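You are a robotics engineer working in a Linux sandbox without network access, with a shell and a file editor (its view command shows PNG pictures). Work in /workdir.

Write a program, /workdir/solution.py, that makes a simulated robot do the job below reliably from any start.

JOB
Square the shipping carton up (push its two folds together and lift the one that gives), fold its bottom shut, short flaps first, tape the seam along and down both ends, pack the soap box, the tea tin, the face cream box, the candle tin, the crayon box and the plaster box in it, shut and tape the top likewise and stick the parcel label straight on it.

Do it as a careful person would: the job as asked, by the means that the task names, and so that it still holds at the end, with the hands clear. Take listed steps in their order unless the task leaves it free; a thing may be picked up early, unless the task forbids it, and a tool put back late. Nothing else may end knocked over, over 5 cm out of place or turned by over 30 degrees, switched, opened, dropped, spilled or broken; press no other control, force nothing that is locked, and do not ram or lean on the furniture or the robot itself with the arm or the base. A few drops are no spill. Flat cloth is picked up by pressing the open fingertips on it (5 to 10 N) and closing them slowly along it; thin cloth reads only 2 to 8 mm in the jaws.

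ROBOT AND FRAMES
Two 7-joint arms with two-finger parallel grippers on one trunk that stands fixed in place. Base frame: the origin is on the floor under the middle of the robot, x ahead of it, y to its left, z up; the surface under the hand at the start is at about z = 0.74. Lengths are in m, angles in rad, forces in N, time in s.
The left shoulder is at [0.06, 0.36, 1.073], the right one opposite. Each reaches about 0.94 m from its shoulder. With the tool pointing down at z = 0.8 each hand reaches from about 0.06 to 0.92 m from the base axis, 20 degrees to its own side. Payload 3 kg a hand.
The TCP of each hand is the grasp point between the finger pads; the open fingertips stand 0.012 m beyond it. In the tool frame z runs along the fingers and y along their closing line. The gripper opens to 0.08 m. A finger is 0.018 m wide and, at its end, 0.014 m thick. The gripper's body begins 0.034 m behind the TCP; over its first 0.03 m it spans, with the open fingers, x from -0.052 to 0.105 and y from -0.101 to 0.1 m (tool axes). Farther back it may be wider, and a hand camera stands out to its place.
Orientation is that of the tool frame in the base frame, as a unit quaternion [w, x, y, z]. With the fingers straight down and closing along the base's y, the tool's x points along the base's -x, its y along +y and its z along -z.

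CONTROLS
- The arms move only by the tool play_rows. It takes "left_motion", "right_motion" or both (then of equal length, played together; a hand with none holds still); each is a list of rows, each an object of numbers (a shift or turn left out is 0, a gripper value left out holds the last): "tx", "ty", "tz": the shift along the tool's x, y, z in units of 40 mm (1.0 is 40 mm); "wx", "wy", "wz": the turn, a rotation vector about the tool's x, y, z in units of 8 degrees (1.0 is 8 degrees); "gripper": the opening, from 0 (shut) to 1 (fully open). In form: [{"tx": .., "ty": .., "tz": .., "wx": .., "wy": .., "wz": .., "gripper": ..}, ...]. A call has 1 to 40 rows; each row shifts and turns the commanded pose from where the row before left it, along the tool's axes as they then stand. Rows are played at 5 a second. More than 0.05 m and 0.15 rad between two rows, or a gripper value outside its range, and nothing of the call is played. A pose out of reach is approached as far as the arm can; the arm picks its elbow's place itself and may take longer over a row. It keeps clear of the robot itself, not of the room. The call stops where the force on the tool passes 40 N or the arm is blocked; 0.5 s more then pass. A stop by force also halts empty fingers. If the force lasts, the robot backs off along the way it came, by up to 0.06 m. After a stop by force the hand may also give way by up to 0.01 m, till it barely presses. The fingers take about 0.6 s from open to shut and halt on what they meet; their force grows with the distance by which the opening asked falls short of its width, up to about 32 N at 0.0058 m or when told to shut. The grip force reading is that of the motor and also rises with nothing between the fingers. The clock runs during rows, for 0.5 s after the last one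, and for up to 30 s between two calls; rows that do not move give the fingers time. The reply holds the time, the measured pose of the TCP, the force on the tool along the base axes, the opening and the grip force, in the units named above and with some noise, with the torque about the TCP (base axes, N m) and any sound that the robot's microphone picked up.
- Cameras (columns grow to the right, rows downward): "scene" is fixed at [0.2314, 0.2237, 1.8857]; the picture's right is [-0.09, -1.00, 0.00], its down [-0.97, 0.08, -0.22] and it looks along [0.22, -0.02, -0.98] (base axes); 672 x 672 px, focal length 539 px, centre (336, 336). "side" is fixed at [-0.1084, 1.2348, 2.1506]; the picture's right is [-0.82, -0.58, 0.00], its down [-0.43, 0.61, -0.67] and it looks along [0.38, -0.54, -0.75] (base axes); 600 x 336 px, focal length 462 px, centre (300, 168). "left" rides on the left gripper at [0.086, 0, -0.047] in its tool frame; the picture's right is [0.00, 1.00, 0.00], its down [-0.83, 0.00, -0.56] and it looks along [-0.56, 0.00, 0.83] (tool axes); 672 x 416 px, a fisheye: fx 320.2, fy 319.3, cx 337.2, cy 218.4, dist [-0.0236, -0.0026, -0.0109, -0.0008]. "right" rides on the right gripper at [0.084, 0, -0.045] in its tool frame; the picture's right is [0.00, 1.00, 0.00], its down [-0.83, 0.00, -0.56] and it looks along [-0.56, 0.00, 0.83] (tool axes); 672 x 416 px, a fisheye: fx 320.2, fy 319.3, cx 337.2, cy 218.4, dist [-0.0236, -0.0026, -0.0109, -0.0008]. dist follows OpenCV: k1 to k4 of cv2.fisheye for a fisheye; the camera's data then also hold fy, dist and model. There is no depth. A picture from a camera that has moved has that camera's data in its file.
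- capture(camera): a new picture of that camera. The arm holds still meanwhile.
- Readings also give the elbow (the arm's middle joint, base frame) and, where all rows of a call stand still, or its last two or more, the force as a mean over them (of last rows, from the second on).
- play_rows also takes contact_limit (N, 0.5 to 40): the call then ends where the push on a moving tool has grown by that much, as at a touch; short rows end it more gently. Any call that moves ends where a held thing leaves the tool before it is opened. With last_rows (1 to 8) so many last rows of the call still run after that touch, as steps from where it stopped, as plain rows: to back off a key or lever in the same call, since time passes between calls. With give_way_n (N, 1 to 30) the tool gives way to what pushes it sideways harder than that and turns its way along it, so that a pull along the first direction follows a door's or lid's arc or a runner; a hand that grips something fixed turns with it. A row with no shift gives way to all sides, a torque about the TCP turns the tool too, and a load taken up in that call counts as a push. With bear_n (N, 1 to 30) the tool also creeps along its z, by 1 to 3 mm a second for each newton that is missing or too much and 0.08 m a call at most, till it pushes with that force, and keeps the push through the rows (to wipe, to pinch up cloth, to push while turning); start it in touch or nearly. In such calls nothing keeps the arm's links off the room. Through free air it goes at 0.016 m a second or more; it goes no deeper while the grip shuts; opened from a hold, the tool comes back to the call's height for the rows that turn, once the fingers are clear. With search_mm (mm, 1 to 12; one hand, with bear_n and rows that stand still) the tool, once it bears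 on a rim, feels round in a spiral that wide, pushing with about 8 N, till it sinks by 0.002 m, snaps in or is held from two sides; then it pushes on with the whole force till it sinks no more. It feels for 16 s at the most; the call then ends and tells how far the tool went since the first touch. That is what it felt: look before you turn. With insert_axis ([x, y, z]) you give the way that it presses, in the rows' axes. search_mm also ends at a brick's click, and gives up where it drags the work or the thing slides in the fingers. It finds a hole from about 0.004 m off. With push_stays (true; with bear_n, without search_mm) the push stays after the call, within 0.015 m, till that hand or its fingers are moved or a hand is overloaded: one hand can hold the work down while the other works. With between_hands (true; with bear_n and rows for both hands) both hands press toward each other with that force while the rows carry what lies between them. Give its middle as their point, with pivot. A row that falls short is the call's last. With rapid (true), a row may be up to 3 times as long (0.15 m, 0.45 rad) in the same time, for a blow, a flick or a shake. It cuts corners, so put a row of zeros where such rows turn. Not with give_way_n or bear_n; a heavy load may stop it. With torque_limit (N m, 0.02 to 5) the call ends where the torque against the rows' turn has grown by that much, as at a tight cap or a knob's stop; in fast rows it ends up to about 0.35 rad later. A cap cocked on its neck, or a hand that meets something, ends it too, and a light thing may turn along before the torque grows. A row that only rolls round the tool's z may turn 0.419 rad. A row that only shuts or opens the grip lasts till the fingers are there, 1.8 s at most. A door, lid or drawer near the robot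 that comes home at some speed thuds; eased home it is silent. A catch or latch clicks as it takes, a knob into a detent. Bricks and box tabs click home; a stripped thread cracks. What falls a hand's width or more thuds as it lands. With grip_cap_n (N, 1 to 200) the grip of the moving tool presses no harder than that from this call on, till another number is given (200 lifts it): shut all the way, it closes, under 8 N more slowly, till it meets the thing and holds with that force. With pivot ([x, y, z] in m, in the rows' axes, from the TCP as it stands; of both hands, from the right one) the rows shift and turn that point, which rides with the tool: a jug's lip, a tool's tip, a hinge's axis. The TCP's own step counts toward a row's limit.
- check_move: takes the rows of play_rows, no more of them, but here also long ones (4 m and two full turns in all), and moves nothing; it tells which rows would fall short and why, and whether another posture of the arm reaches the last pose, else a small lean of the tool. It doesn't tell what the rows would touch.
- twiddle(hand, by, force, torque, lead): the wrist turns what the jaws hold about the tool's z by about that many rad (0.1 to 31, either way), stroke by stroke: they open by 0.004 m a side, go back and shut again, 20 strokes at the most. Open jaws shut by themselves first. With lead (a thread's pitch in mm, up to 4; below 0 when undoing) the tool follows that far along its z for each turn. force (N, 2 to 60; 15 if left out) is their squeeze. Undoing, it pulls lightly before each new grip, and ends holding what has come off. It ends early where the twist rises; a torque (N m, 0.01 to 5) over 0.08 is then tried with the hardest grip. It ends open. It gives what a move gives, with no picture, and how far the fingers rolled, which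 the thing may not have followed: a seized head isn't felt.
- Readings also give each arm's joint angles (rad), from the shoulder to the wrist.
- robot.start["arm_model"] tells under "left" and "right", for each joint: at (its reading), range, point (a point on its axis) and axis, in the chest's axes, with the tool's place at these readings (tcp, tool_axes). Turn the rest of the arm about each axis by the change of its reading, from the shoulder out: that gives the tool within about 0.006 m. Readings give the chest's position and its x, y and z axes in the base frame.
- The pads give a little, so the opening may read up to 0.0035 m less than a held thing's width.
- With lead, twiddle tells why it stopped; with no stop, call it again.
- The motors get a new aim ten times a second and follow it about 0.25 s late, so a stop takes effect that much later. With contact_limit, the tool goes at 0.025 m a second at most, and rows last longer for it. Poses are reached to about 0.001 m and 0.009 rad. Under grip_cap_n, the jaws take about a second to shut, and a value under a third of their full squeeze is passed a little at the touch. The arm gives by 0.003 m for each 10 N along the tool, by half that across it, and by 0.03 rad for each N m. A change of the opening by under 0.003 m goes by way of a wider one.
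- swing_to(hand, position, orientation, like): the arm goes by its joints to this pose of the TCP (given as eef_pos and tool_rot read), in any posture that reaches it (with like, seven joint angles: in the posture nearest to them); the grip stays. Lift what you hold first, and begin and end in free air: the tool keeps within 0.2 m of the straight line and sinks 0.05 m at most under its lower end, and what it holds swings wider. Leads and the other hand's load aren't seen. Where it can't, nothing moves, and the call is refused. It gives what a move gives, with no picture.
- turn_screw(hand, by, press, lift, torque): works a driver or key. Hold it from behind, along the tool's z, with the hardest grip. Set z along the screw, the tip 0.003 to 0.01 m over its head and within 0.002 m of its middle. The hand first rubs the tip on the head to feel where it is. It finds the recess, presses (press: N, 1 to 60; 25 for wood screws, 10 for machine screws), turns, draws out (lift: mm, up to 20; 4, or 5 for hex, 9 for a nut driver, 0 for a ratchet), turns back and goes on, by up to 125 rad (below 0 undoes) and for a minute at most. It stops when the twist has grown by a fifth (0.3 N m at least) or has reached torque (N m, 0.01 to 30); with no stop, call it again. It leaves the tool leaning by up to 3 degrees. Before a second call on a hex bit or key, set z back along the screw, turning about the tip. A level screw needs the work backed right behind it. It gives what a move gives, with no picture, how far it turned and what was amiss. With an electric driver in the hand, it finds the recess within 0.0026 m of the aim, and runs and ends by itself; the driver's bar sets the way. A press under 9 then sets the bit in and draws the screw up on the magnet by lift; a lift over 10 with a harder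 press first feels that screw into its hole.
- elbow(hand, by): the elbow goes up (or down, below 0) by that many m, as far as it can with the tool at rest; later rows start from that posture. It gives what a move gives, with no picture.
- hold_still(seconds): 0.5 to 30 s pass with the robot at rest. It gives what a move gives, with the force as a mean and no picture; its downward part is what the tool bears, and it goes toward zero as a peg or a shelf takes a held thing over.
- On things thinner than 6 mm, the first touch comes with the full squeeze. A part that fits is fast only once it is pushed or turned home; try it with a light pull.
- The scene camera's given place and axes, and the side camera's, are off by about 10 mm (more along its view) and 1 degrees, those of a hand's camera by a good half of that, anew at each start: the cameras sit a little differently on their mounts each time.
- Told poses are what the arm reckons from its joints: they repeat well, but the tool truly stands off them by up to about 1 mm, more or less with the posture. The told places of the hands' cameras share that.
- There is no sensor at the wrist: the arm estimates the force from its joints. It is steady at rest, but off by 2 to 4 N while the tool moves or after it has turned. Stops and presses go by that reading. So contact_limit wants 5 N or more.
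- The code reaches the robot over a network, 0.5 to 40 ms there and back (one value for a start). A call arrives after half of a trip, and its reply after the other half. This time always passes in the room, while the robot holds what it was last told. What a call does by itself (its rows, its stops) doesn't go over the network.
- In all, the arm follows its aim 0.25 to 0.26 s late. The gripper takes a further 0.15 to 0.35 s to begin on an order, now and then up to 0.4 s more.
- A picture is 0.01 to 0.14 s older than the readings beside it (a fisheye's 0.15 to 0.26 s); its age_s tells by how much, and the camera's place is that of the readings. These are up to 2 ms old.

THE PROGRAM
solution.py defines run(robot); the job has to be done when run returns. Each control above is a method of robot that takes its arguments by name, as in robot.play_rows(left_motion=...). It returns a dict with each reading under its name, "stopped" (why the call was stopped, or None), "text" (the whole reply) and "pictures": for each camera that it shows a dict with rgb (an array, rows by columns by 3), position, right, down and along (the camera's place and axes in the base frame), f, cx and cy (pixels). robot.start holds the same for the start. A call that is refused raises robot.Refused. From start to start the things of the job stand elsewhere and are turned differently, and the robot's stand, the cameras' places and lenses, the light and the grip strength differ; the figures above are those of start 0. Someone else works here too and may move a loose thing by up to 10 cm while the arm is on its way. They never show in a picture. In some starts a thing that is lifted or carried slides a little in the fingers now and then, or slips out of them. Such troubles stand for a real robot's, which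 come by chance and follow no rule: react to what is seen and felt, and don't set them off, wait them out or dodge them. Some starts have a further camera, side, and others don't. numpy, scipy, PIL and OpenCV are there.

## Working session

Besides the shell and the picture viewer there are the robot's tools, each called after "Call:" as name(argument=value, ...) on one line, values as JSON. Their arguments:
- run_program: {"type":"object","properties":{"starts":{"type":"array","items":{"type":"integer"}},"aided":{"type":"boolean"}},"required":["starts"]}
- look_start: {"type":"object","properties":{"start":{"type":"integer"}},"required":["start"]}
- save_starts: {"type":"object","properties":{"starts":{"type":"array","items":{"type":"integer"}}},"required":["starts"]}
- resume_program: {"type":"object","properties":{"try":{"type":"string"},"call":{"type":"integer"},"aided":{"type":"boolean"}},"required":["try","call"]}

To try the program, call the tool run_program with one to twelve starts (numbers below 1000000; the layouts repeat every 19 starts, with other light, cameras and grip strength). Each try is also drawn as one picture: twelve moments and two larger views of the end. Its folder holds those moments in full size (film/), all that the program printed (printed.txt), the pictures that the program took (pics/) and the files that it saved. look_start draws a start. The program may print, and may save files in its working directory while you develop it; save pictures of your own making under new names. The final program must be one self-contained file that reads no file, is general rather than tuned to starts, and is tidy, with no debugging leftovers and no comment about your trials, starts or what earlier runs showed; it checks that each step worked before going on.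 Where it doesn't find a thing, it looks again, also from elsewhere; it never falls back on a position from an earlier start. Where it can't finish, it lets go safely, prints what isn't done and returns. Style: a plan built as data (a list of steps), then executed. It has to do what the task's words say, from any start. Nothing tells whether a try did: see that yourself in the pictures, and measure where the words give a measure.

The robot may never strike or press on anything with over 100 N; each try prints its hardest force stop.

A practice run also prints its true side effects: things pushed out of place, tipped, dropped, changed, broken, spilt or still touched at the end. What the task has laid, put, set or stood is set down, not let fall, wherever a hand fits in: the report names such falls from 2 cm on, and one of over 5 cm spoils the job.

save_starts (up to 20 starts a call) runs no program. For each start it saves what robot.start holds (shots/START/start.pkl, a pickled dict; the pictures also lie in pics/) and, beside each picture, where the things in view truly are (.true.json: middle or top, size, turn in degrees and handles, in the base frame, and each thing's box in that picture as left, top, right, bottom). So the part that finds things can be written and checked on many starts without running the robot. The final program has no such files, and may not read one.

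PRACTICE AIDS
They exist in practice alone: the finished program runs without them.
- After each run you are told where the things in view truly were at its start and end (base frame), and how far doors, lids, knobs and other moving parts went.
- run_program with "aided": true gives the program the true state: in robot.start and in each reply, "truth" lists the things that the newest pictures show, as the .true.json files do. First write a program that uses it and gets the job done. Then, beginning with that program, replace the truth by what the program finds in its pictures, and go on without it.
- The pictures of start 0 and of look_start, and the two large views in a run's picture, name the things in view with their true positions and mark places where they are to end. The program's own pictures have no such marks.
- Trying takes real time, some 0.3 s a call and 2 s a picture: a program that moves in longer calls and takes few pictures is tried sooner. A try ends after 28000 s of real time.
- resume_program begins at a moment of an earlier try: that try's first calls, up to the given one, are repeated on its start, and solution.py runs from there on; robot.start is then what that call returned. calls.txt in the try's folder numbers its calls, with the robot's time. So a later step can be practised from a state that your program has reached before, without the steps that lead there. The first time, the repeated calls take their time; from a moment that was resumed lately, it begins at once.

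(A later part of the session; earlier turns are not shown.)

Call:
run_program(starts=[56,68,57,63,59,60,71], aided=true)

```text
start 56: the program ran to its end; ended at 919 s after 575 calls; force stops 0; side effects: none; picture: runs/072_start56/film.png
truly, at the start (base frame, m): shipping carton middle [0.377, 0.271, 0.742], turned -3.0 degrees; soap box middle [0.645, 0.472, 0.758], turned 168.0 degrees; shipping carton inside top [0.374, 0.226, 0.828], turned -3.0 degrees; tea tin middle [0.549, 0.498, 0.765], turned -175.0 degrees; face cream box middle [0.452, 0.524, 0.765], turned 161.0 degrees; candle tin middle [0.668, 0.555, 0.761], turned 130.0 degrees; crayon box middle [0.571, 0.581, 0.754], turned 163.0 degrees; plaster box middle [0.474, 0.607, 0.757], turned 169.0 degrees; parcel label middle [0.474, -0.378, 0.815], turned -85.0 degrees; blue tape gun middle [0.443, -0.157, 0.769], turned 3.0 degrees; shipping carton back bottom flap middle [0.541, 0.167, 0.752], turned to 0.0 degrees (shut 90.0, open 0.0); picking tray middle [0.56, 0.539, 0.747], turned 165.0 degrees; shipping carton left top flap middle [0.347, 0.363, 0.749], turned to 0.0 degrees (shut 90.0, open 0.0); shipping carton front top flap middle [0.382, 0.364, 0.742], turned to 0.0 degrees (shut 90.0, open 0.0); shipping carton front bottom flap middle [0.371, 0.177, 0.742], turned to 0.0 degrees (shut 90.0, open 0.0); shipping carton left bottom flap middle [0.336, 0.183, 0.749], turned to 0.0 degrees (shut 90.0, open 0.0)
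truly, at the end (base frame, m): shipping carton middle [0.353, 0.221, 0.792], turned 10.0 degrees; soap box middle [0.462, 0.115, 0.761], turned 100.0 degrees; shipping carton inside top [0.368, 0.136, 0.748], turned 10.0 degrees; tea tin middle [0.452, 0.191, 0.768], turned -164.0 degrees; face cream box middle [0.276, 0.162, 0.768], turned 176.0 degrees; candle tin middle [0.363, 0.175, 0.76], turned 141.0 degrees; crayon box middle [0.288, 0.086, 0.757], turned 100.0 degrees; plaster box middle [0.377, 0.101, 0.756], turned 100.0 degrees; parcel label middle [0.374, 0.094, 0.846], turned -80.0 degrees; shipping carton back top flap middle [0.377, 0.093, 0.843], turned to 90.1 degrees (shut 90.0, open 0.0); shipping carton left top flap middle [0.291, 0.122, 0.839], turned to 89.8 degrees (shut 90.0, open 0.0); shipping carton front top flap middle [0.361, 0.179, 0.843], turned to 90.1 degrees (shut 90.0, open 0.0); shipping carton right top flap middle [0.447, 0.149, 0.839], turned to 89.8 degrees (shut 90.0, open 0.0); shipping carton back wall middle [0.385, 0.05, 0.792], turned to 90.7 degrees (shut 90.0, open 0.0); shipping carton left wall middle [0.249, 0.115, 0.792], turned to 89.3 degrees (shut 90.0, open 0.0); shipping carton right wall middle [0.489, 0.157, 0.792], turned to 89.3 degrees (shut 90.0, open 0.0)
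truly, parts that move: shipping carton back bottom flap turns from 90 (shut) to 0 (open) degrees: 0 at the start, -1.4 to 90.3 on the way, 90 at the end; shipping carton left top flap turns from 90 (shut) to 0 (open) degrees: 0 at the start, -90.1 to 114.9 on the way, 89.8 at the end; shipping carton front top flap turns from 90 (shut) to 0 (open) degrees: 0 at the start, -87 to 90.3 on the way, 90.1 at the end; shipping carton front bottom flap turns from 90 (shut) to 0 (open) degrees: 0 at the start, -2.9 to 90.3 on the way, 90 at the end; shipping carton left bottom flap turns from 90 (shut) to 0 (open) degrees: 0 at the start, 0 to 126.6 on the way, 89.7 at the end; shipping carton back top flap turns from 90 (shut) to 0 (open) degrees: 0 at the start, -87.3 to 90.3 on the way, 90.1 at the end; shipping carton left wall turns from 90 (shut) to 0 (open) degrees: 2 at the start, 2 to 135 on the way, 89.3 at the end; shipping carton back wall turns from 90 (shut) to 0 (open) degrees: 178 at the start, 45 to 178 on the way, 90.7 at the end
trouble 2 #32 lay_out:1799 the flat carton has not followed the hands
flaws [] left 0

start 68: the program ran to its end; ended at 316 s after 164 calls; force stops 2, the hardest at 40 N; side effects: none; picture: runs/072_start68/film.png
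truly, at the start (base frame, m): shipping carton middle [0.617, 0.268, 0.742], turned -90.0 degrees; soap box middle [0.74, 0.682, 0.758], turned -112.0 degrees; shipping carton inside top [0.573, 0.267, 0.828], turned -90.0 degrees; tea tin middle [0.698, 0.591, 0.765], turned -95.0 degrees; face cream box middle [0.656, 0.5, 0.765], turned -119.0 degrees; candle tin middle [0.662, 0.718, 0.761], turned -150.0 degrees; crayon box middle [0.62, 0.627, 0.754], turned -117.0 degrees; plaster box middle [0.578, 0.536, 0.757], turned -111.0 degrees; parcel label middle [0.598, -0.27, 0.815], turned -105.0 degrees; shipping carton back bottom flap middle [0.525, 0.097, 0.752], turned to 0.0 degrees (shut 90.0, open 0.0); picking tray middle [0.659, 0.609, 0.747], turned -115.0 degrees; shipping carton left bottom flap middle [0.527, 0.302, 0.749], turned to 0.0 degrees (shut 90.0, open 0.0); blue tape gun middle [0.578, -0.095, 0.769], turned -2.0 degrees; shipping carton back wall middle [0.618, 0.098, 0.752], turned to 178.0 degrees (shut 90.0, open 0.0); shipping carton front bottom flap middle [0.523, 0.267, 0.742], turned to 0.0 degrees (shut 90.0, open 0.0); shipping carton left wall middle [0.617, 0.303, 0.749], turned to 2.0 degrees (shut 90.0, open 0.0)
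truly, at the end (base frame, m): shipping carton middle [0.525, 0.239, 0.742], turned -90.0 degrees; soap box middle [0.74, 0.682, 0.758], turned -112.0 degrees; shipping carton inside top [0.48, 0.239, 0.828], turned -90.0 degrees; tea tin middle [0.698, 0.591, 0.765], turned -95.0 degrees; face cream box middle [0.656, 0.5, 0.765], turned -119.0 degrees; candle tin middle [0.662, 0.718, 0.761], turned -150.0 degrees; crayon box middle [0.62, 0.627, 0.754], turned -117.0 degrees; plaster box middle [0.578, 0.536, 0.757], turned -111.0 degrees; parcel label middle [0.598, -0.27, 0.815], turned -105.0 degrees; shipping carton back bottom flap middle [0.43, 0.074, 0.785], turned to 0.0 degrees (shut 90.0, open 0.0); shipping carton back wall middle [0.524, 0.074, 0.785], turned to 166.4 degrees (shut 90.0, open 0.0); shipping carton right bottom flap middle [0.433, 0.036, 0.762], turned to -0.1 degrees (shut 90.0, open 0.0); shipping carton left bottom flap middle [0.435, 0.277, 0.765], turned to 0.0 degrees (shut 90.0, open 0.0); shipping carton left wall middle [0.525, 0.277, 0.766], turned to 13.6 degrees (shut 90.0, open 0.0); shipping carton back top flap middle [0.617, 0.073, 0.785], turned to 0.0 degrees (shut 90.0, open 0.0); shipping carton front bottom flap middle [0.431, 0.239, 0.742], turned to 0.0 degrees (shut 90.0, open 0.0)
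truly, parts that move: shipping carton back bottom flap turns from 90 (shut) to 0 (open) degrees: 0 at the start, 0 to 0 on the way, 0 at the end; shipping carton left bottom flap turns from 90 (shut) to 0 (open) degrees: 0 at the start, 0 to 0 on the way, 0 at the end; shipping carton back wall turns from 90 (shut) to 0 (open) degrees: 178 at the start, 118.8 to 178 on the way, 166.4 at the end; shipping carton front bottom flap turns from 90 (shut) to 0 (open) degrees: 0 at the start, 0 to 0.1 on the way, 0 at the end; shipping carton left wall turns from 90 (shut) to 0 (open) degrees: 2 at the start, 2 to 61.2 on the way, 13.6 at the end; shipping carton back top flap turns from 90 (shut) to 0 (open) degrees: 0 at the start, 0 to 0 on the way, 0 at the end; shipping carton left top flap turns from 90 (shut) to 0 (open) degrees: 0 at the start, 0 to 0.2 on the way, 0.2 at the end; shipping carton right bottom flap turns from 90 (shut) to 0 (open) degrees: -0 at the start, -0.1 to -0 on the way, -0.1 at the end
trouble 3 #42 square:1831>go:487 stopped in row 14 (left hand): the force on the tool passed its limit 
trouble 3 #72 square:1839 the carton is not square
trouble 3 #99 square:1839 the carton is not square
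trouble 3 #120 square:1839 the carton is not square
trouble 3 #142 square:1839 the carton is not square
trouble 3 #163 square:1839 the carton is not square
flaws [] left 36

start 57: the program ran to its end; ended at 1029 s after 661 calls; force stops 1, the hardest at 40 N; side effects: none; picture: runs/072_start57/film.png
truly, at the start (base frame, m): shipping carton middle [0.477, 0.24, 0.742], turned -110.0 degrees; soap box middle [0.54, 0.597, 0.758], turned 8.0 degrees; shipping carton inside top [0.435, 0.255, 0.828], turned -110.0 degrees; tea tin middle [0.64, 0.606, 0.765], turned 25.0 degrees; face cream box middle [0.739, 0.616, 0.765], turned 1.0 degrees; candle tin middle [0.548, 0.511, 0.761], turned -30.0 degrees; crayon box middle [0.648, 0.521, 0.754], turned 3.0 degrees; plaster box middle [0.747, 0.53, 0.757], turned 9.0 degrees; parcel label middle [0.479, -0.321, 0.815], turned -106.0 degrees; shipping carton back wall middle [0.419, 0.08, 0.752], turned to 178.0 degrees (shut 90.0, open 0.0); shipping carton back top flap middle [0.508, 0.048, 0.752], turned to 0.0 degrees (shut 90.0, open 0.0); shipping carton back bottom flap middle [0.331, 0.111, 0.752], turned to 0.0 degrees (shut 90.0, open 0.0); blue tape gun middle [0.472, -0.166, 0.769], turned 3.0 degrees; shipping carton front top flap middle [0.565, 0.208, 0.742], turned to 0.0 degrees (shut 90.0, open 0.0); shipping carton front bottom flap middle [0.388, 0.271, 0.742], turned to 0.0 degrees (shut 90.0, open 0.0); shipping carton left wall middle [0.488, 0.273, 0.749], turned to 2.0 degrees (shut 90.0, open 0.0)
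truly, at the end (base frame, m): shipping carton middle [0.355, 0.23, 0.792], turned 15.0 degrees; soap box middle [0.47, 0.127, 0.761], turned 101.0 degrees; shipping carton inside top [0.378, 0.146, 0.748], turned 15.0 degrees; tea tin middle [0.453, 0.209, 0.768], turned 47.0 degrees; face cream box middle [0.287, 0.166, 0.768], turned -1.0 degrees; candle tin middle [0.368, 0.183, 0.76], turned -15.0 degrees; crayon box middle [0.302, 0.089, 0.757], turned -75.0 degrees; plaster box middle [0.388, 0.109, 0.756], turned -75.0 degrees; parcel label middle [0.384, 0.103, 0.845], turned -74.0 degrees; shipping carton front top flap middle [0.367, 0.188, 0.843], turned to 90.1 degrees (shut 90.0, open 0.0); shipping carton left top flap middle [0.302, 0.126, 0.839], turned to 89.8 degrees (shut 90.0, open 0.0); shipping carton back top flap middle [0.39, 0.104, 0.843], turned to 90.1 degrees (shut 90.0, open 0.0); shipping carton right top flap middle [0.454, 0.166, 0.839], turned to 89.8 degrees (shut 90.0, open 0.0); shipping carton left wall middle [0.261, 0.115, 0.792], turned to 89.6 degrees (shut 90.0, open 0.0); shipping carton back wall middle [0.401, 0.062, 0.792], turned to 90.4 degrees (shut 90.0, open 0.0); shipping carton right wall middle [0.496, 0.177, 0.792], turned to 89.6 degrees (shut 90.0, open 0.0)
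truly, parts that move: shipping carton back wall turns from 90 (shut) to 0 (open) degrees: 178 at the start, 45 to 178 on the way, 90.4 at the end; shipping carton back top flap turns from 90 (shut) to 0 (open) degrees: 0 at the start, -86.6 to 90.3 on the way, 90.1 at the end; shipping carton back bottom flap turns from 90 (shut) to 0 (open) degrees: 0 at the start, -1.4 to 90.3 on the way, 90 at the end; shipping carton front top flap turns from 90 (shut) to 0 (open) degrees: 0 at the start, -87.3 to 90.3 on the way, 90.1 at the end; shipping carton front bottom flap turns from 90 (shut) to 0 (open) degrees: 0 at the start, -1.4 to 90.3 on the way, 90 at the end; shipping carton left wall turns from 90 (shut) to 0 (open) degrees: 2 at the start, 2 to 135 on the way, 89.6 at the end; shipping carton left bottom flap turns from 90 (shut) to 0 (open) degrees: 0 at the start, 0 to 128.7 on the way, 89.8 at the end; shipping carton right wall turns from 90 (shut) to 0 (open) degrees: 2 at the start, 2 to 90 on the way, 89.6 at the end
trouble 18 #241 _pack:2746>pack:2404 the soap box is not between the fingers
flaws [] left 0

start 63: the program ran to its end; ended at 897 s after 555 calls; force stops 0; side effects: none; picture: runs/072_start63/film.png
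truly, at the start (base frame, m): shipping carton middle [0.483, 0.16, 0.742], turned -90.0 degrees; soap box middle [0.446, 0.473, 0.758], turned 41.0 degrees; shipping carton inside top [0.438, 0.16, 0.828], turned -90.0 degrees; tea tin middle [0.525, 0.534, 0.765], turned 58.0 degrees; face cream box middle [0.604, 0.595, 0.765], turned 34.0 degrees; candle tin middle [0.498, 0.405, 0.761], turned 3.0 degrees; crayon box middle [0.577, 0.466, 0.754], turned 36.0 degrees; plaster box middle [0.656, 0.527, 0.757], turned 42.0 degrees; parcel label middle [0.532, -0.38, 0.815], turned -90.0 degrees; shipping carton back bottom flap middle [0.389, -0.01, 0.752], turned to 0.0 degrees (shut 90.0, open 0.0); shipping carton back wall middle [0.483, -0.01, 0.752], turned to 178.0 degrees (shut 90.0, open 0.0); shipping carton front bottom flap middle [0.389, 0.16, 0.742], turned to 0.0 degrees (shut 90.0, open 0.0); picking tray middle [0.551, 0.5, 0.747], turned 38.0 degrees; shipping carton left bottom flap middle [0.393, 0.195, 0.749], turned to 0.0 degrees (shut 90.0, open 0.0); shipping carton back top flap middle [0.577, -0.01, 0.752], turned to 0.0 degrees (shut 90.0, open 0.0); shipping carton left wall middle [0.483, 0.195, 0.749], turned to 2.0 degrees (shut 90.0, open 0.0)
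truly, at the end (base frame, m): shipping carton middle [0.384, 0.217, 0.792], turned 15.0 degrees; soap box middle [0.496, 0.121, 0.761], turned 106.0 degrees; tea tin middle [0.481, 0.196, 0.768], turned 82.0 degrees; face cream box middle [0.311, 0.149, 0.768], turned 1.0 degrees; candle tin middle [0.396, 0.169, 0.76], turned -87.0 degrees; crayon box middle [0.331, 0.075, 0.757], turned 105.0 degrees; plaster box middle [0.416, 0.096, 0.756], turned 106.0 degrees; parcel label middle [0.415, 0.092, 0.845], turned -74.0 degrees; shipping carton left top flap middle [0.332, 0.113, 0.839], turned to 89.9 degrees (shut 90.0, open 0.0); shipping carton front top flap middle [0.395, 0.176, 0.843], turned to 90.2 degrees (shut 90.0, open 0.0); shipping carton back top flap middle [0.42, 0.092, 0.843], turned to 90.1 degrees (shut 90.0, open 0.0); shipping carton right top flap middle [0.483, 0.154, 0.839], turned to 89.9 degrees (shut 90.0, open 0.0); shipping carton left wall middle [0.29, 0.101, 0.792], turned to 89.4 degrees (shut 90.0, open 0.0); shipping carton back wall middle [0.431, 0.05, 0.792], turned to 90.6 degrees (shut 90.0, open 0.0); shipping carton right wall middle [0.525, 0.166, 0.792], turned to 89.4 degrees (shut 90.0, open 0.0); shipping carton left bottom flap middle [0.332, 0.113, 0.745], turned to 89.7 degrees (shut 90.0, open 0.0)
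truly, parts that move: shipping carton back bottom flap turns from 90 (shut) to 0 (open) degrees: 0 at the start, -1.3 to 90.3 on the way, 90 at the end; shipping carton back wall turns from 90 (shut) to 0 (open) degrees: 178 at the start, 45 to 178 on the way, 90.6 at the end; shipping carton front bottom flap turns from 90 (shut) to 0 (open) degrees: 0 at the start, -2.2 to 90.3 on the way, 90 at the end; shipping carton left bottom flap turns from 90 (shut) to 0 (open) degrees: 0 at the start, 0 to 127.1 on the way, 89.7 at the end; shipping carton back top flap turns from 90 (shut) to 0 (open) degrees: 0 at the start, -86.5 to 90.3 on the way, 90.1 at the end; shipping carton left wall turns from 90 (shut) to 0 (open) degrees: 2 at the start, 2 to 135 on the way, 89.4 at the end; shipping carton front top flap turns from 90 (shut) to 0 (open) degrees: 0 at the start, -87.4 to 90.3 on the way, 90.2 at the end; shipping carton left top flap turns from 90 (shut) to 0 (open) degrees: 0 at the start, -90.3 to 114.7 on the way, 89.9 at the end
flaws [] left 0

start 59: the program ran to its end; ended at 987 s after 629 calls; force stops 1, the hardest at 40 N; side effects: none; picture: runs/072_start59/film.png
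truly, at the start (base frame, m): shipping carton middle [0.635, 0.01, 0.742], turned -85.0 degrees; soap box middle [0.483, 0.234, 0.758], turned 100.0 degrees; shipping carton inside top [0.591, 0.006, 0.828], turned -85.0 degrees; tea tin middle [0.471, 0.333, 0.765], turned 117.0 degrees; face cream box middle [0.46, 0.432, 0.765], turned 93.0 degrees; candle tin middle [0.568, 0.244, 0.761], turned 62.0 degrees; crayon box middle [0.557, 0.343, 0.754], turned 95.0 degrees; plaster box middle [0.545, 0.442, 0.757], turned 101.0 degrees; parcel label middle [0.625, -0.524, 0.815], turned -88.0 degrees; shipping carton front bottom flap middle [0.542, 0.001, 0.742], turned to 0.0 degrees (shut 90.0, open 0.0); shipping carton left bottom flap middle [0.542, 0.037, 0.749], turned to 0.0 degrees (shut 90.0, open 0.0); shipping carton back bottom flap middle [0.558, -0.168, 0.752], turned to 0.0 degrees (shut 90.0, open 0.0); picking tray middle [0.514, 0.338, 0.747], turned 97.0 degrees; shipping carton left wall middle [0.632, 0.045, 0.749], turned to 2.0 degrees (shut 90.0, open 0.0); shipping carton back wall middle [0.651, -0.159, 0.752], turned to 178.0 degrees (shut 90.0, open 0.0); shipping carton left top flap middle [0.722, 0.054, 0.749], turned to 0.0 degrees (shut 90.0, open 0.0)
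truly, at the end (base frame, m): shipping carton middle [0.547, 0.101, 0.792], turned -4.0 degrees; soap box middle [0.615, -0.029, 0.761], turned 86.0 degrees; shipping carton inside top [0.541, 0.014, 0.748], turned -4.0 degrees; tea tin middle [0.63, 0.052, 0.768], turned 123.0 degrees; face cream box middle [0.454, 0.06, 0.768], turned 72.0 degrees; candle tin middle [0.542, 0.051, 0.76], turned -77.0 degrees; crayon box middle [0.449, -0.02, 0.757], turned 86.0 degrees; plaster box middle [0.538, -0.027, 0.756], turned 86.0 degrees; parcel label middle [0.531, -0.028, 0.845], turned -95.0 degrees; shipping carton back top flap middle [0.54, -0.03, 0.843], turned to 90.1 degrees (shut 90.0, open 0.0); shipping carton front top flap middle [0.544, 0.058, 0.843], turned to 90.1 degrees (shut 90.0, open 0.0); shipping carton left top flap middle [0.464, 0.02, 0.839], turned to 89.8 degrees (shut 90.0, open 0.0); shipping carton back wall middle [0.537, -0.073, 0.792], turned to 90.8 degrees (shut 90.0, open 0.0); shipping carton left wall middle [0.42, 0.022, 0.792], turned to 89.2 degrees (shut 90.0, open 0.0); shipping carton right top flap middle [0.62, 0.008, 0.839], turned to 89.8 degrees (shut 90.0, open 0.0); shipping carton back bottom flap middle [0.54, -0.03, 0.742], turned to 90.0 degrees (shut 90.0, open 0.0)
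truly, parts that move: shipping carton front bottom flap turns from 90 (shut) to 0 (open) degrees: 0 at the start, -1.5 to 90.3 on the way, 90 at the end; shipping carton left bottom flap turns from 90 (shut) to 0 (open) degrees: 0 at the start, 0 to 124 on the way, 89.7 at the end; shipping carton back bottom flap turns from 90 (shut) to 0 (open) degrees: 0 at the start, -1.4 to 90.3 on the way, 90 at the end; shipping carton left wall turns from 90 (shut) to 0 (open) degrees: 2 at the start, 2 to 134.7 on the way, 89.2 at the end; shipping carton back wall turns from 90 (shut) to 0 (open) degrees: 178 at the start, 45.3 to 178 on the way, 90.8 at the end; shipping carton left top flap turns from 90 (shut) to 0 (open) degrees: 0 at the start, -90.8 to 116.9 on the way, 89.8 at the end; shipping carton front top flap turns from 90 (shut) to 0 (open) degrees: 0 at the start, -86.9 to 90.3 on the way, 90.1 at the end; shipping carton back top flap turns from 90 (shut) to 0 (open) degrees: 0 at the start, -84.4 to 90.3 on the way, 90.1 at the end
trouble 32 #490 return_gun:2242>see_gun:2041 the tape gun does not lie in its place
flaws [] left 0

start 60: the program ran to its end; ended at 904 s after 574 calls; force stops 0; side effects: none; picture: runs/072_start60/film.png
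truly, at the start (base frame, m): shipping carton middle [0.599, 0.059, 0.742], turned -82.0 degrees; soap box middle [0.561, 0.328, 0.758], turned 59.0 degrees; shipping carton inside top [0.555, 0.052, 0.828], turned -82.0 degrees; tea tin middle [0.617, 0.41, 0.765], turned 76.0 degrees; face cream box middle [0.674, 0.493, 0.765], turned 52.0 degrees; candle tin middle [0.632, 0.279, 0.761], turned 21.0 degrees; crayon box middle [0.689, 0.362, 0.754], turned 54.0 degrees; plaster box middle [0.745, 0.444, 0.757], turned 60.0 degrees; parcel label middle [0.691, -0.481, 0.815], turned -80.0 degrees; shipping carton back bottom flap middle [0.53, -0.123, 0.752], turned to 0.0 degrees (shut 90.0, open 0.0); shipping carton right bottom flap middle [0.538, -0.157, 0.745], turned to -0.0 degrees (shut 90.0, open 0.0); shipping carton back wall middle [0.623, -0.11, 0.752], turned to 178.0 degrees (shut 90.0, open 0.0); shipping carton right wall middle [0.628, -0.145, 0.745], turned to 2.0 degrees (shut 90.0, open 0.0); shipping carton front bottom flap middle [0.506, 0.045, 0.742], turned to 0.0 degrees (shut 90.0, open 0.0); shipping carton back top flap middle [0.716, -0.097, 0.752], turned to 0.0 degrees (shut 90.0, open 0.0); shipping carton left bottom flap middle [0.505, 0.081, 0.749], turned to 0.0 degrees (shut 90.0, open 0.0)
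truly, at the end (base frame, m): shipping carton middle [0.578, 0.113, 0.792], turned -6.0 degrees; soap box middle [0.653, -0.021, 0.761], turned 84.0 degrees; shipping carton inside top [0.569, 0.027, 0.748], turned -6.0 degrees; tea tin middle [0.665, 0.059, 0.768], turned 115.0 degrees; face cream box middle [0.487, 0.074, 0.768], turned 71.0 degrees; candle tin middle [0.574, 0.063, 0.76], turned 165.0 degrees; crayon box middle [0.477, -0.002, 0.757], turned 85.0 degrees; parcel label middle [0.562, -0.012, 0.845], turned -96.0 degrees; shipping carton back top flap middle [0.567, -0.017, 0.843], turned to 90.1 degrees (shut 90.0, open 0.0); shipping carton front top flap middle [0.574, 0.07, 0.843], turned to 90.1 degrees (shut 90.0, open 0.0); shipping carton left top flap middle [0.492, 0.035, 0.839], turned to 89.8 degrees (shut 90.0, open 0.0); shipping carton back wall middle [0.563, -0.06, 0.792], turned to 90.9 degrees (shut 90.0, open 0.0); shipping carton left wall middle [0.449, 0.039, 0.792], turned to 89.1 degrees (shut 90.0, open 0.0); shipping carton right top flap middle [0.649, 0.018, 0.839], turned to 89.8 degrees (shut 90.0, open 0.0); shipping carton back bottom flap middle [0.567, -0.017, 0.742], turned to 90.0 degrees (shut 90.0, open 0.0); shipping carton left bottom flap middle [0.492, 0.035, 0.745], turned to 89.7 degrees (shut 90.0, open 0.0)
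truly, parts that move: shipping carton back bottom flap turns from 90 (shut) to 0 (open) degrees: 0 at the start, -1 to 90.3 on the way, 90 at the end; shipping carton right bottom flap turns from 90 (shut) to 0 (open) degrees: -0 at the start, -0 to 126.5 on the way, 89.8 at the end; shipping carton back wall turns from 90 (shut) to 0 (open) degrees: 178 at the start, 45 to 178 on the way, 90.9 at the end; shipping carton right wall turns from 90 (shut) to 0 (open) degrees: 2 at the start, 2 to 135 on the way, 89.1 at the end; shipping carton front bottom flap turns from 90 (shut) to 0 (open) degrees: 0 at the start, -1.3 to 90.3 on the way, 90 at the end; shipping carton back top flap turns from 90 (shut) to 0 (open) degrees: 0 at the start, -85 to 90.3 on the way, 90.1 at the end; shipping carton left bottom flap turns from 90 (shut) to 0 (open) degrees: 0 at the start, 0 to 125 on the way, 89.7 at the end; shipping carton left wall turns from 90 (shut) to 0 (open) degrees: 2 at the start, 2 to 99.5 on the way, 89.1 at the end
flaws [] left 0

start 71: the program ran to its end; ended at 408 s after 209 calls; force stops 4, the hardest at 60 N; side effects: none; picture: runs/072_start71/film.png
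truly, at the start (base frame, m): shipping carton middle [0.533, 0.26, 0.742], turned -90.0 degrees; soap box middle [0.626, 0.625, 0.758], turned -125.0 degrees; shipping carton inside top [0.488, 0.26, 0.828], turned -90.0 degrees; tea tin middle [0.565, 0.546, 0.765], turned -108.0 degrees; face cream box middle [0.504, 0.467, 0.765], turned -132.0 degrees; candle tin middle [0.558, 0.677, 0.761], turned -163.0 degrees; crayon box middle [0.497, 0.598, 0.754], turned -130.0 degrees; plaster box middle [0.436, 0.519, 0.757], turned -124.0 degrees; parcel label middle [0.582, -0.28, 0.815], turned -90.0 degrees; blue tape gun middle [0.548, -0.125, 0.769], turned 0.0 degrees; shipping carton back wall middle [0.533, 0.09, 0.752], turned to 178.0 degrees (shut 90.0, open 0.0); shipping carton back top flap middle [0.627, 0.09, 0.752], turned to 0.0 degrees (shut 90.0, open 0.0); shipping carton back bottom flap middle [0.439, 0.09, 0.752], turned to 0.0 degrees (shut 90.0, open 0.0); shipping carton left bottom flap middle [0.443, 0.295, 0.749], turned to 0.0 degrees (shut 90.0, open 0.0); picking tray middle [0.531, 0.572, 0.747], turned -128.0 degrees; shipping carton front bottom flap middle [0.439, 0.26, 0.742], turned to 0.0 degrees (shut 90.0, open 0.0)
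truly, at the end (base frame, m): shipping carton middle [0.459, 0.192, 0.876], turned -174.0 degrees; soap box middle [0.626, 0.625, 0.758], turned -125.0 degrees; shipping carton inside top [0.468, 0.106, 0.921], turned -174.0 degrees; tea tin middle [0.565, 0.546, 0.765], turned -108.0 degrees; face cream box middle [0.504, 0.467, 0.765], turned -132.0 degrees; candle tin middle [0.558, 0.677, 0.761], turned -163.0 degrees; crayon box middle [0.497, 0.598, 0.754], turned -130.0 degrees; plaster box middle [0.436, 0.519, 0.757], turned -124.0 degrees; parcel label middle [0.582, -0.28, 0.815], turned -90.0 degrees; blue tape gun middle [0.43, -0.167, 0.769], turned -105.0 degrees; shipping carton back top flap middle [0.476, 0.02, 0.783], turned to 0.7 degrees (shut 90.0, open 0.0); shipping carton back wall middle [0.476, 0.019, 0.876], turned to 90.5 degrees (shut 90.0, open 0.0); label feeder middle [0.608, -0.28, 0.777], turned -90.0 degrees; shipping carton right top flap middle [0.346, 0.093, 0.787], turned to -0.0 degrees (shut 90.0, open 0.0); shipping carton back bottom flap middle [0.472, 0.054, 0.953], turned to 52.9 degrees (shut 90.0, open 0.0); shipping carton right wall middle [0.346, 0.093, 0.876], turned to 89.5 degrees (shut 90.0, open 0.0)
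truly, parts that move: shipping carton back wall turns from 90 (shut) to 0 (open) degrees: 178 at the start, 45 to 178 on the way, 90.5 at the end; shipping carton back top flap turns from 90 (shut) to 0 (open) degrees: 0 at the start, 0 to 0.7 on the way, 0.7 at the end; shipping carton back bottom flap turns from 90 (shut) to 0 (open) degrees: 0 at the start, -1.4 to 90.3 on the way, 52.9 at the end; shipping carton left bottom flap turns from 90 (shut) to 0 (open) degrees: 0 at the start, 0 to 122.1 on the way, 87.8 at the end; shipping carton front bottom flap turns from 90 (shut) to 0 (open) degrees: 0 at the start, -1.6 to 90.3 on the way, 52.8 at the end; shipping carton left wall turns from 90 (shut) to 0 (open) degrees: 2 at the start, 2 to 135 on the way, 89.5 at the end; shipping carton left top flap turns from 90 (shut) to 0 (open) degrees: 0 at the start, 0 to 0 on the way, -0 at the end; shipping carton front top flap turns from 90 (shut) to 0 (open) degrees: 0 at the start, 0 to 1.4 on the way, 1.4 at the end
trouble 10 #117 start_tape:2184>reach:519 stopped (right hand): the held thing left the tool; the commanded pose
trouble 9 #126 take_gun:2136>see_gun:2041 the tape gun does not lie in its place
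flaws [] left 31
```

```bash
cd /workdir && ls && ls runs 2>/dev/null | tail -20; cat dev/lg; dev/lg 072_start68 2 3 | head -150
```

```text
bak
build
dev
pics
runs
shots
solution.py
src
start0
070_start70
070_start71
070_start72
071_start55
071_start56
071_start57
071_start58
071_start59
071_start60
071_start63
071_start64
071_start67
071_start68
072_start56
072_start57
072_start59
072_start60
072_start63
072_start68
072_start71
#!/bin/bash
# lg run_glob first last : compact log of steps
for d in /workdir/runs/$1*; do echo "--- $(basename $d)"; awk -v a=${2:-0} -v b=${3:-99} '/^== /{k=$2} k>=a&&k<=b' $d/log.txt | grep -v '^ *[~^]*$' | grep -v "${4:-hold t=}" | sed -e 's/\([^0-9]\)0\.\([0-9]\)/\1.\2/g; s/ bw=[0-9]*//; s/ rw=[0-9]*//; s/, /,/g; s/ (the readings.*//; s/  */ /g' | cut -c1-200; done
--- 072_start68
== 2 make room round the flat carton (call 20,cpu 20,13:32)
 #21 play11 t=40.7 L(.605,.294,.964) F(-2,-0,-1) o4.3 R(.606,.094,.967) F(-0,-1,-4) o5.5 | 
FLAT (.618,.264,-90) err [ 1. -4.] 0
 #25 play4 t=44.5 L(.603,.294,.776) F(0,-0,-0) o4.3 R(.604,.094,.778) F(-0,-2,-5) o5.5 | 
 #26 play4 t=45.9 L(.604,.295,.765) F(-4,1,9) o4.3 R(.604,.095,.767) F(-4,-4,4) o5.5 | 
 #27 play11 t=48.6 L(.515,.314,.765) F(2,0,8) o4.0 R(.517,.113,.767) F(4,-3,3) o5.0 | C=531,286,742,-90,0 
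 #28 play2 t=50.3 L(.515,.314,.821) F(-0,0,-2) o4.3 R(.513,.114,.822) F(-2,-2,-3) o5.5 | 
 #29 play11 t=53.2 L(.528,.385,.973) F(-1,-1,-0) o30.2 R(.477,.056,.988) F(-0,-2,-2) o80.0 | 
FLAT (.530,.289,-90) err [0. 3.] 0
== 3 square the carton up (call 32,cpu 23,13:32)
WAY right .15 swings 0
WAY left .04 swings 1 [-1. -.1 .9 2.4 .4 .8 -1.9] [-1. .6 .7 2.4 -.5 .4 -1.5]
 #33 play5 t=62.2 R(.531,.026,.798) F(-0,0,-0) o80.0 | 
 #34 play1 t=63.1 L(.528,.384,1.013) F(-1,-0,-1) o30.2 | 
 #35 swin t=65.7 L(.530,.430,.823) F(-0,-1,-2) o30.2 | 
 #36 play1 t=66.4 L(.530,.430,.783) F(-0,-1,-1) o30.2 | 
 #37 play2 t=67.3 L(.529,.430,.765) F(-1,-1,-0) o30.2 R(.532,.027,.774) F(1,-2,0) o80.0 | 
 #38 play15 t=70.9 L(.530,.417,.755) F(1,14,-2) o30.2 R(.533,.035,.766) F(-0,-12,0) o80.0 | 
 #39 play18 t=75.0 R(.534,.076,.874) F(-1,-12,5) o80.0 | lw=41 
 #41 play8 t=78.7 R(.532,.028,.791) F(-2,2,-0) o80.0 | lw=11 C=530,281,742,-90,0 
 #42 play18 t=81.9 R(.534,.118,.902) F(1,-1,-1) o80.0 | lw=61 C=531,284,742,-89,0 STOP stopped in row 14 (left hand): the force on the tool passed its limit at 40 N
TROUBLE square:1831>go:487
Trouble in the step 'square the carton up': stopped in row 14 (left hand): the force on the tool passed its limit at 40 N
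 #44 play1 t=82.9 L(.529,.417,.754) F(-0,3,-0) o40.3 | 
 #45 play13 t=86.2 L(.529,.416,.955) F(-0,0,-0) o40.3 R(.534,.118,1.070) F(0,2,-2) o80.0 | lw=11 C=528,309,742,-91,0 
WAY left .03 swings 1 [-1.5 -.2 1.4 2.4 .5 .8 -2.1] [-.2 -.6 .1 2.7 .4 1. -1.5]
 #46 play1 t=87.2 L(.529,.416,.994) F(1,1,-0) o40.3 | 
 #47 swin t=89.8 L(.436,.382,1.107) F(1,1,-1) o40.3 | 
 #48 play1 t=90.5 L(.436,.382,1.068) F(0,1,-1) o40.3 | 
 #49 play8 t=92.7 R(.429,.103,1.067) F(-0,-0,-3) o80.0 | 
CARTON (.435,.222,-89) sk 74 [0 0 0 0] moved [94. 1.] err [-41. -5.] 2 -6 0
== 2 make room round the flat carton (call 52,cpu 33,13:33)
== 3 square the carton up (call 52,cpu 33,13:33)
WAY right .40 swings 0
WAY left .07 swings 1 [-.3 -.6 .1 2.7 .4 1. -1.5] [ 1.3 -1.4 -1.5 2.5 -1.3 1.4 -1. ]
 #53 play8 t=105.4 R(.489,.049,.834) F(-2,1,-1) o80.0 | 
 #54 play1 t=106.7 L(.436,.382,1.107) F(2,1,0) o30.2 | 
 #55 swin t=108.7 L(.399,.458,1.169) F(0,0,-0) o30.2 | 
 #56 swin t=110.8 L(.481,.447,.963) F(-0,0,0) o30.2 | 
 #57 play1 t=111.5 L(.481,.446,.923) F(0,0,1) o30.2 | 
 #58 play10 t=114.1 L(.482,.447,.765) F(-0,-0,-0) o30.2 R(.490,.049,.808) F(0,1,-2) o80.0 | 
 #59 play15 t=117.6 L(.481,.428,.754) F(-0,1,-0) o30.2 R(.489,.049,.803) F(0,-1,1) o80.0 | C=526,298,742,-89,0 
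 #60 play17 t=121.6 R(.486,.204,.919) F(0,0,2) o80.0 | 
 #61 play3 t=122.7 L(.480,.486,.853) F(-0,1,-0) o30.2 | 
WAY left .05 swings 1 [ 1.2 -1.4 -1.7 2.4 -1.4 1.3 -1.1] [ 1.4 -1.5 -1.4 2.2 -1.3 1.6 -1.1]
 #62 play1 t=123.7 L(.480,.486,.893) F(0,1,-1) o30.2 | 
 #63 swin t=125.7 L(.550,.508,1.004) F(1,1,1) o30.2 | 
 #64 play1 t=126.4 L(.550,.508,.964) F(0,2,-1) o30.2 | 
 #65 play8 t=128.6 R(.483,.297,.883) F(-0,-0,-0) o80.0 | 
 #66 play2 t=129.9 R(.484,.309,.869) F(0,0,1) o80.0 | 
 #68 play13 t=137.6 R(.487,.175,.981) F(-0,1,0) o80.0 | 
 #69 play8 t=139.7 L(.418,.409,1.068) F(1,2,-1) o30.2 R(.384,.120,1.066) F(0,-1,-0) o80.0 | 
CARTON (.435,.210,-88) sk 72 [0 0 0 0] moved [93. 0.] err [-41. -4.] 1 -7 0
TROUBLE square:1839
Trouble in the step 'square the carton up': the carton is not square
 #74 play1 t=146.3 L(.418,.409,1.068) F(1,2,-0) o40.3 | 
 #75 play1 t=147.0 L(.418,.409,1.070) F(1,1,-1) o40.3 R(.384,.120,1.069) F(-0,-0,-0) o80.0 | 
WAY left .03 swings 1 [ 1.1 -1.4 -1.1 2.6 -.9 1.5 -.7] [-.1 -.5 -0. 2.8 .4 .8 -1.7]
 #76 play2 t=148.1 R(.385,.072,.986) F(1,-0,0) o80.0 | 
 #77 play1 t=149.0 L(.418,.409,1.111) F(0,1,0) o40.3 | 
 #78 swin t=151.7 L(.418,.362,1.026) F(0,2,1) o40.3 | 
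 #79 play1 t=152.4 L(.418,.364,.987) F(0,1,0) o40.3 | 
CARTON (.478,.212,-90) sk 69 [0 0 0 0] moved [44. 2.] err [ 2. -3.] 1 -9 0
== 2 make room round the flat carton (call 82,cpu 44,13:35)
== 3 square the carton up (call 82,cpu 44,13:35)
WAY right .40 swings 0
WAY left .08 swings 1 [-.1 -.5 -0. 2.8 .4 .8 -1.7] [-1.3 .1 1.1 2.4 .1 .7 -1.9]
 #83 play1 t=161.8 L(.418,.363,1.027) F(0,2,-0) o30.2 | 
 #84 swin t=164.4 L(.529,.434,.964) F(1,2,0) o30.2 | 
 #85 play1 t=165.1 L(.528,.433,.924) F(1,1,0) o30.2 | 
 #86 play8 t=167.2 R(.529,.039,.846) F(-0,0,3) o80.0 | 
 #87 play10 t=169.8 L(.529,.433,.765) F(1,0,0) o30.2 R(.529,.039,.821) F(2,0,2) o80.0 | 
 #88 play15 t=173.4 L(.529,.415,.754) F(-1,2,0) o30.2 R(.529,.039,.815) F(-2,-1,-0) o80.0 | lw=12 C=526,284,742,-90,0 
 #89 play16 t=177.1 R(.528,.191,.918) F(-0,-0,-1) o80.0 | 
 #90 play3 t=178.3 L(.529,.473,.853) F(-0,-0,-1) o30.2 | 
 #91 play3 t=179.4 L(.599,.492,.964) F(-0,-0,0) o30.2 | 
 #92 play8 t=181.6 R(.528,.283,.882) F(0,0,-0) o80.0 | 
 #93 play2 t=182.8 R(.528,.296,.868) F(0,1,-1) o80.0 | 
 #95 play13 t=190.5 R(.528,.162,.980) F(-1,1,-2) o80.0 | 
 #96 play8 t=192.7 L(.435,.386,1.067) F(0,-0,0) o30.2 R(.428,.106,1.066) F(0,0,-4) o80.0 | 
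CARTON (.435,.196,-89) sk 72 [0 0 0 0] moved [103. 1.] err [-40. -5.] 1 -6 0
TROUBLE square:1839
Trouble in the step 'square the carton up': the carton is not square
 #101 play1 t=198.6 L(.435,.385,1.068) F(-0,-0,0) o40.3 | 
 #102 play1 t=199.3 L(.435,.385,1.070) F(-0,-1,-1) o40.3 R(.428,.106,1.069) F(-1,-0,-3) o80.0 | 
 #103 play3 t=200.5 L(.418,.348,.988) F(-1,1,-1) o40.3 R(.385,.060,.986) F(-2,0,-2) o80.0 | 
CARTON (.478,.198,-91) sk 69 [0 0 0 0] moved [43. 2.] err [ 3. -2.] 1 -9 0
== 2 make room round the flat carton (call 106,cpu 55,13:36)
== 3 square the carton up (call 106,cpu 55,13:36)
 #107 play8 t=205.4 L(.531,.418,.924) F(-0,-0,0) o30.2 R(.526,.025,.846) F(-1,-0,-0) o80.0 | 
 #108 play10 t=208.0 L(.531,.418,.765) F(-0,0,1) o30.2 R(.526,.026,.822) F(0,2,1) o80.0 | 
 #109 play15 t=211.5 L(.531,.400,.754) F(-1,0,-0) o30.2 R(.527,.026,.816) F(-2,-3,-1) o80.0 | C=525,269,742,-90,0 
 #110 play16 t=215.3 R(.528,.176,.918) F(-4,-2,-1) o80.0 | 
 #111 play3 t=216.6 L(.531,.458,.854) F(-0,-1,-1) o30.2 | 
 #112 play3 t=217.9 L(.602,.477,.964) F(-1,-0,-1) o30.2 | 
 #113 play8 t=220.0 R(.529,.269,.882) F(-1,-2,0) o80.0 | 
 #114 play2 t=221.3 R(.530,.282,.868) F(0,1,-1) o80.0 | 
 #116 play13 t=229.0 R(.528,.148,.980) F(0,0,-1) o80.0 | 
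 #117 play8 t=231.9 L(.436,.372,1.067) F(0,1,-1) o30.2 R(.429,.093,1.066) F(-0,-1,-3) o80.0 | 
CARTON (.436,.179,-88) sk 72 [0 0 0 0] moved [105. 2.] err [-38. -7.] 2 -5 0
TROUBLE square:1839
Trouble in the step 'square the carton up': the carton is not square
 #122 play1 t=238.5 L(.436,.371,1.068) F(0,1,-1) o40.3 | 
 #123 play1 t=240.0 L(.435,.371,1.070) F(-0,1,-1) o40.3 R(.428,.093,1.069) F(-0,-1,-4) o80.0 | 
 #124 play3 t=241.1 L(.418,.330,.987) F(1,-0,-0) o40.3 R(.386,.041,.986) F(-1,-0,-3) o80.0 | 
CARTON (.476,.184,-91) sk 67 [0 0 0 0] moved [41. 3.] err [ 3. -2.] 1 -10 0
== 2 make room round the flat carton (call 127,cpu 60,13:37)
== 3 square the carton up (call 127,cpu 60,13:37)
 #128 play11 t=246.7 L(.532,.403,.923) F(-1,0,-1) o30.2 R(.523,.011,.849) F(-0,-0,-1) o80.0 | 
 #129 play10 t=249.3 L(.531,.402,.765) F(0,-0,0) o30.2 R(.523,.011,.826) F(0,0,-0) o80.0 | 
 #130 play15 t=251.2 L(.531,.402,.754) F(-1,0,0) o30.2 R(.523,.011,.819) F(2,1,-1) o80.0 | STOP stopped in row 8 (left hand): the force on the tool passed its limit at 40 N
 #131 play10 t=253.8 L(.531,.385,.755) F(-0,1,-0) o30.2 R(.524,.011,.820) F(-0,-0,-0) o80.0 | C=524,255,742,-91,0 
 #132 play16 t=257.6 R(.527,.162,.919) F(-3,-2,-1) o80.0 | 
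 #133 play3 t=258.7 L(.532,.444,.854) F(0,1,-2) o30.2 | 
 #134 play3 t=260.0 L(.603,.463,.964) F(-1,-1,-1) o30.2 | 
 #135 play8 t=262.1 R(.529,.253,.883) F(-1,-1,-1) o80.0 | 
 #136 play2 t=263.4 R(.529,.267,.869) F(-1,0,2) o80.0 | 
 #138 play13 t=271.1 R(.526,.133,.982) F(-0,0,-1) o80.0 | 
 #139 play8 t=273.3 L(.436,.358,1.068) F(1,0,-1) o30.2 R(.427,.078,1.068) F(-2,1,-2) o80.0 | 
CARTON (.435,.164,-88) sk 72 [0 0 0 0] moved [105. 3.] err [-36. -9.] 3 -5 0
TROUBLE square:1839
Trouble in the step 'square the carton up': the carton is not square
 #144 play1 t=278.9 L(.436,.357,1.068) F(1,0,-1) o40.3 | 
 #145 play1 t=279.6 L(.435,.357,1.071) F(1,0,-1) o40.3 R(.428,.078,1.071) F(-2,-1,-3) o80.0 | 
 #146 play3 t=280.8 L(.419,.317,.988) F(-0,0,-0) o40.3 R(.386,.027,.987) F(-2,-1,-0) o80.0 | 
CARTON (.474,.170,-92) sk 67 [0 0 0 0] moved [40. 3.] err [ 3. -2.] 1 -10 0
== 2 make room round the flat carton (call 149,cpu 65,13:38)
== 3 square the carton up (call 149,cpu 65,13:38)
 #150 play11 t=286.2 L(.532,.389,.924) F(0,1,-0) o30.2 R(.521,-.004,.851) F(0,2,1) o80.0 | 
 #151 play10 t=288.8 L(.532,.389,.765) F(-0,-1,-1) o30.2 R(.521,-.003,.827) F(-2,2,1) o80.0 | 
 #152 play15 t=292.3 L(.531,.370,.754) F(-1,1,-0) o30.2 R(.521,-.002,.821) F(1,-1,0) o80.0 | C=525,239,742,-90,0 
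 #153 play16 t=296.1 R(.525,.148,.919) F(1,-2,0) o80.0 | 
 #154 play3 t=297.2 L(.533,.429,.853) F(0,0,-1) o30.2 | 
 #155 play3 t=298.5 L(.603,.446,.964) F(0,-0,0) o30.2 | 
 #156 play8 t=300.7 R(.528,.240,.883) F(1,-2,1) o80.0 | 
 #157 play2 t=302.0 R(.528,.253,.869) F(2,-1,-1) o80.0 | 
 #159 play13 t=309.7 R(.525,.118,.982) F(1,-0,-1) o80.0 | 
 #160 play8 t=311.9 L(.435,.343,1.068) F(0,-0,-0) o30.2 R(.426,.064,1.067) F(1,-1,-2) o80.0 | 
CARTON (.435,.146,-88) sk 73 [0 0 0 0] moved [106. 3.] err [-38. -10.] 2 -3 0
TROUBLE square:1839
Trouble in the step 'square the carton up': the carton is not square
```

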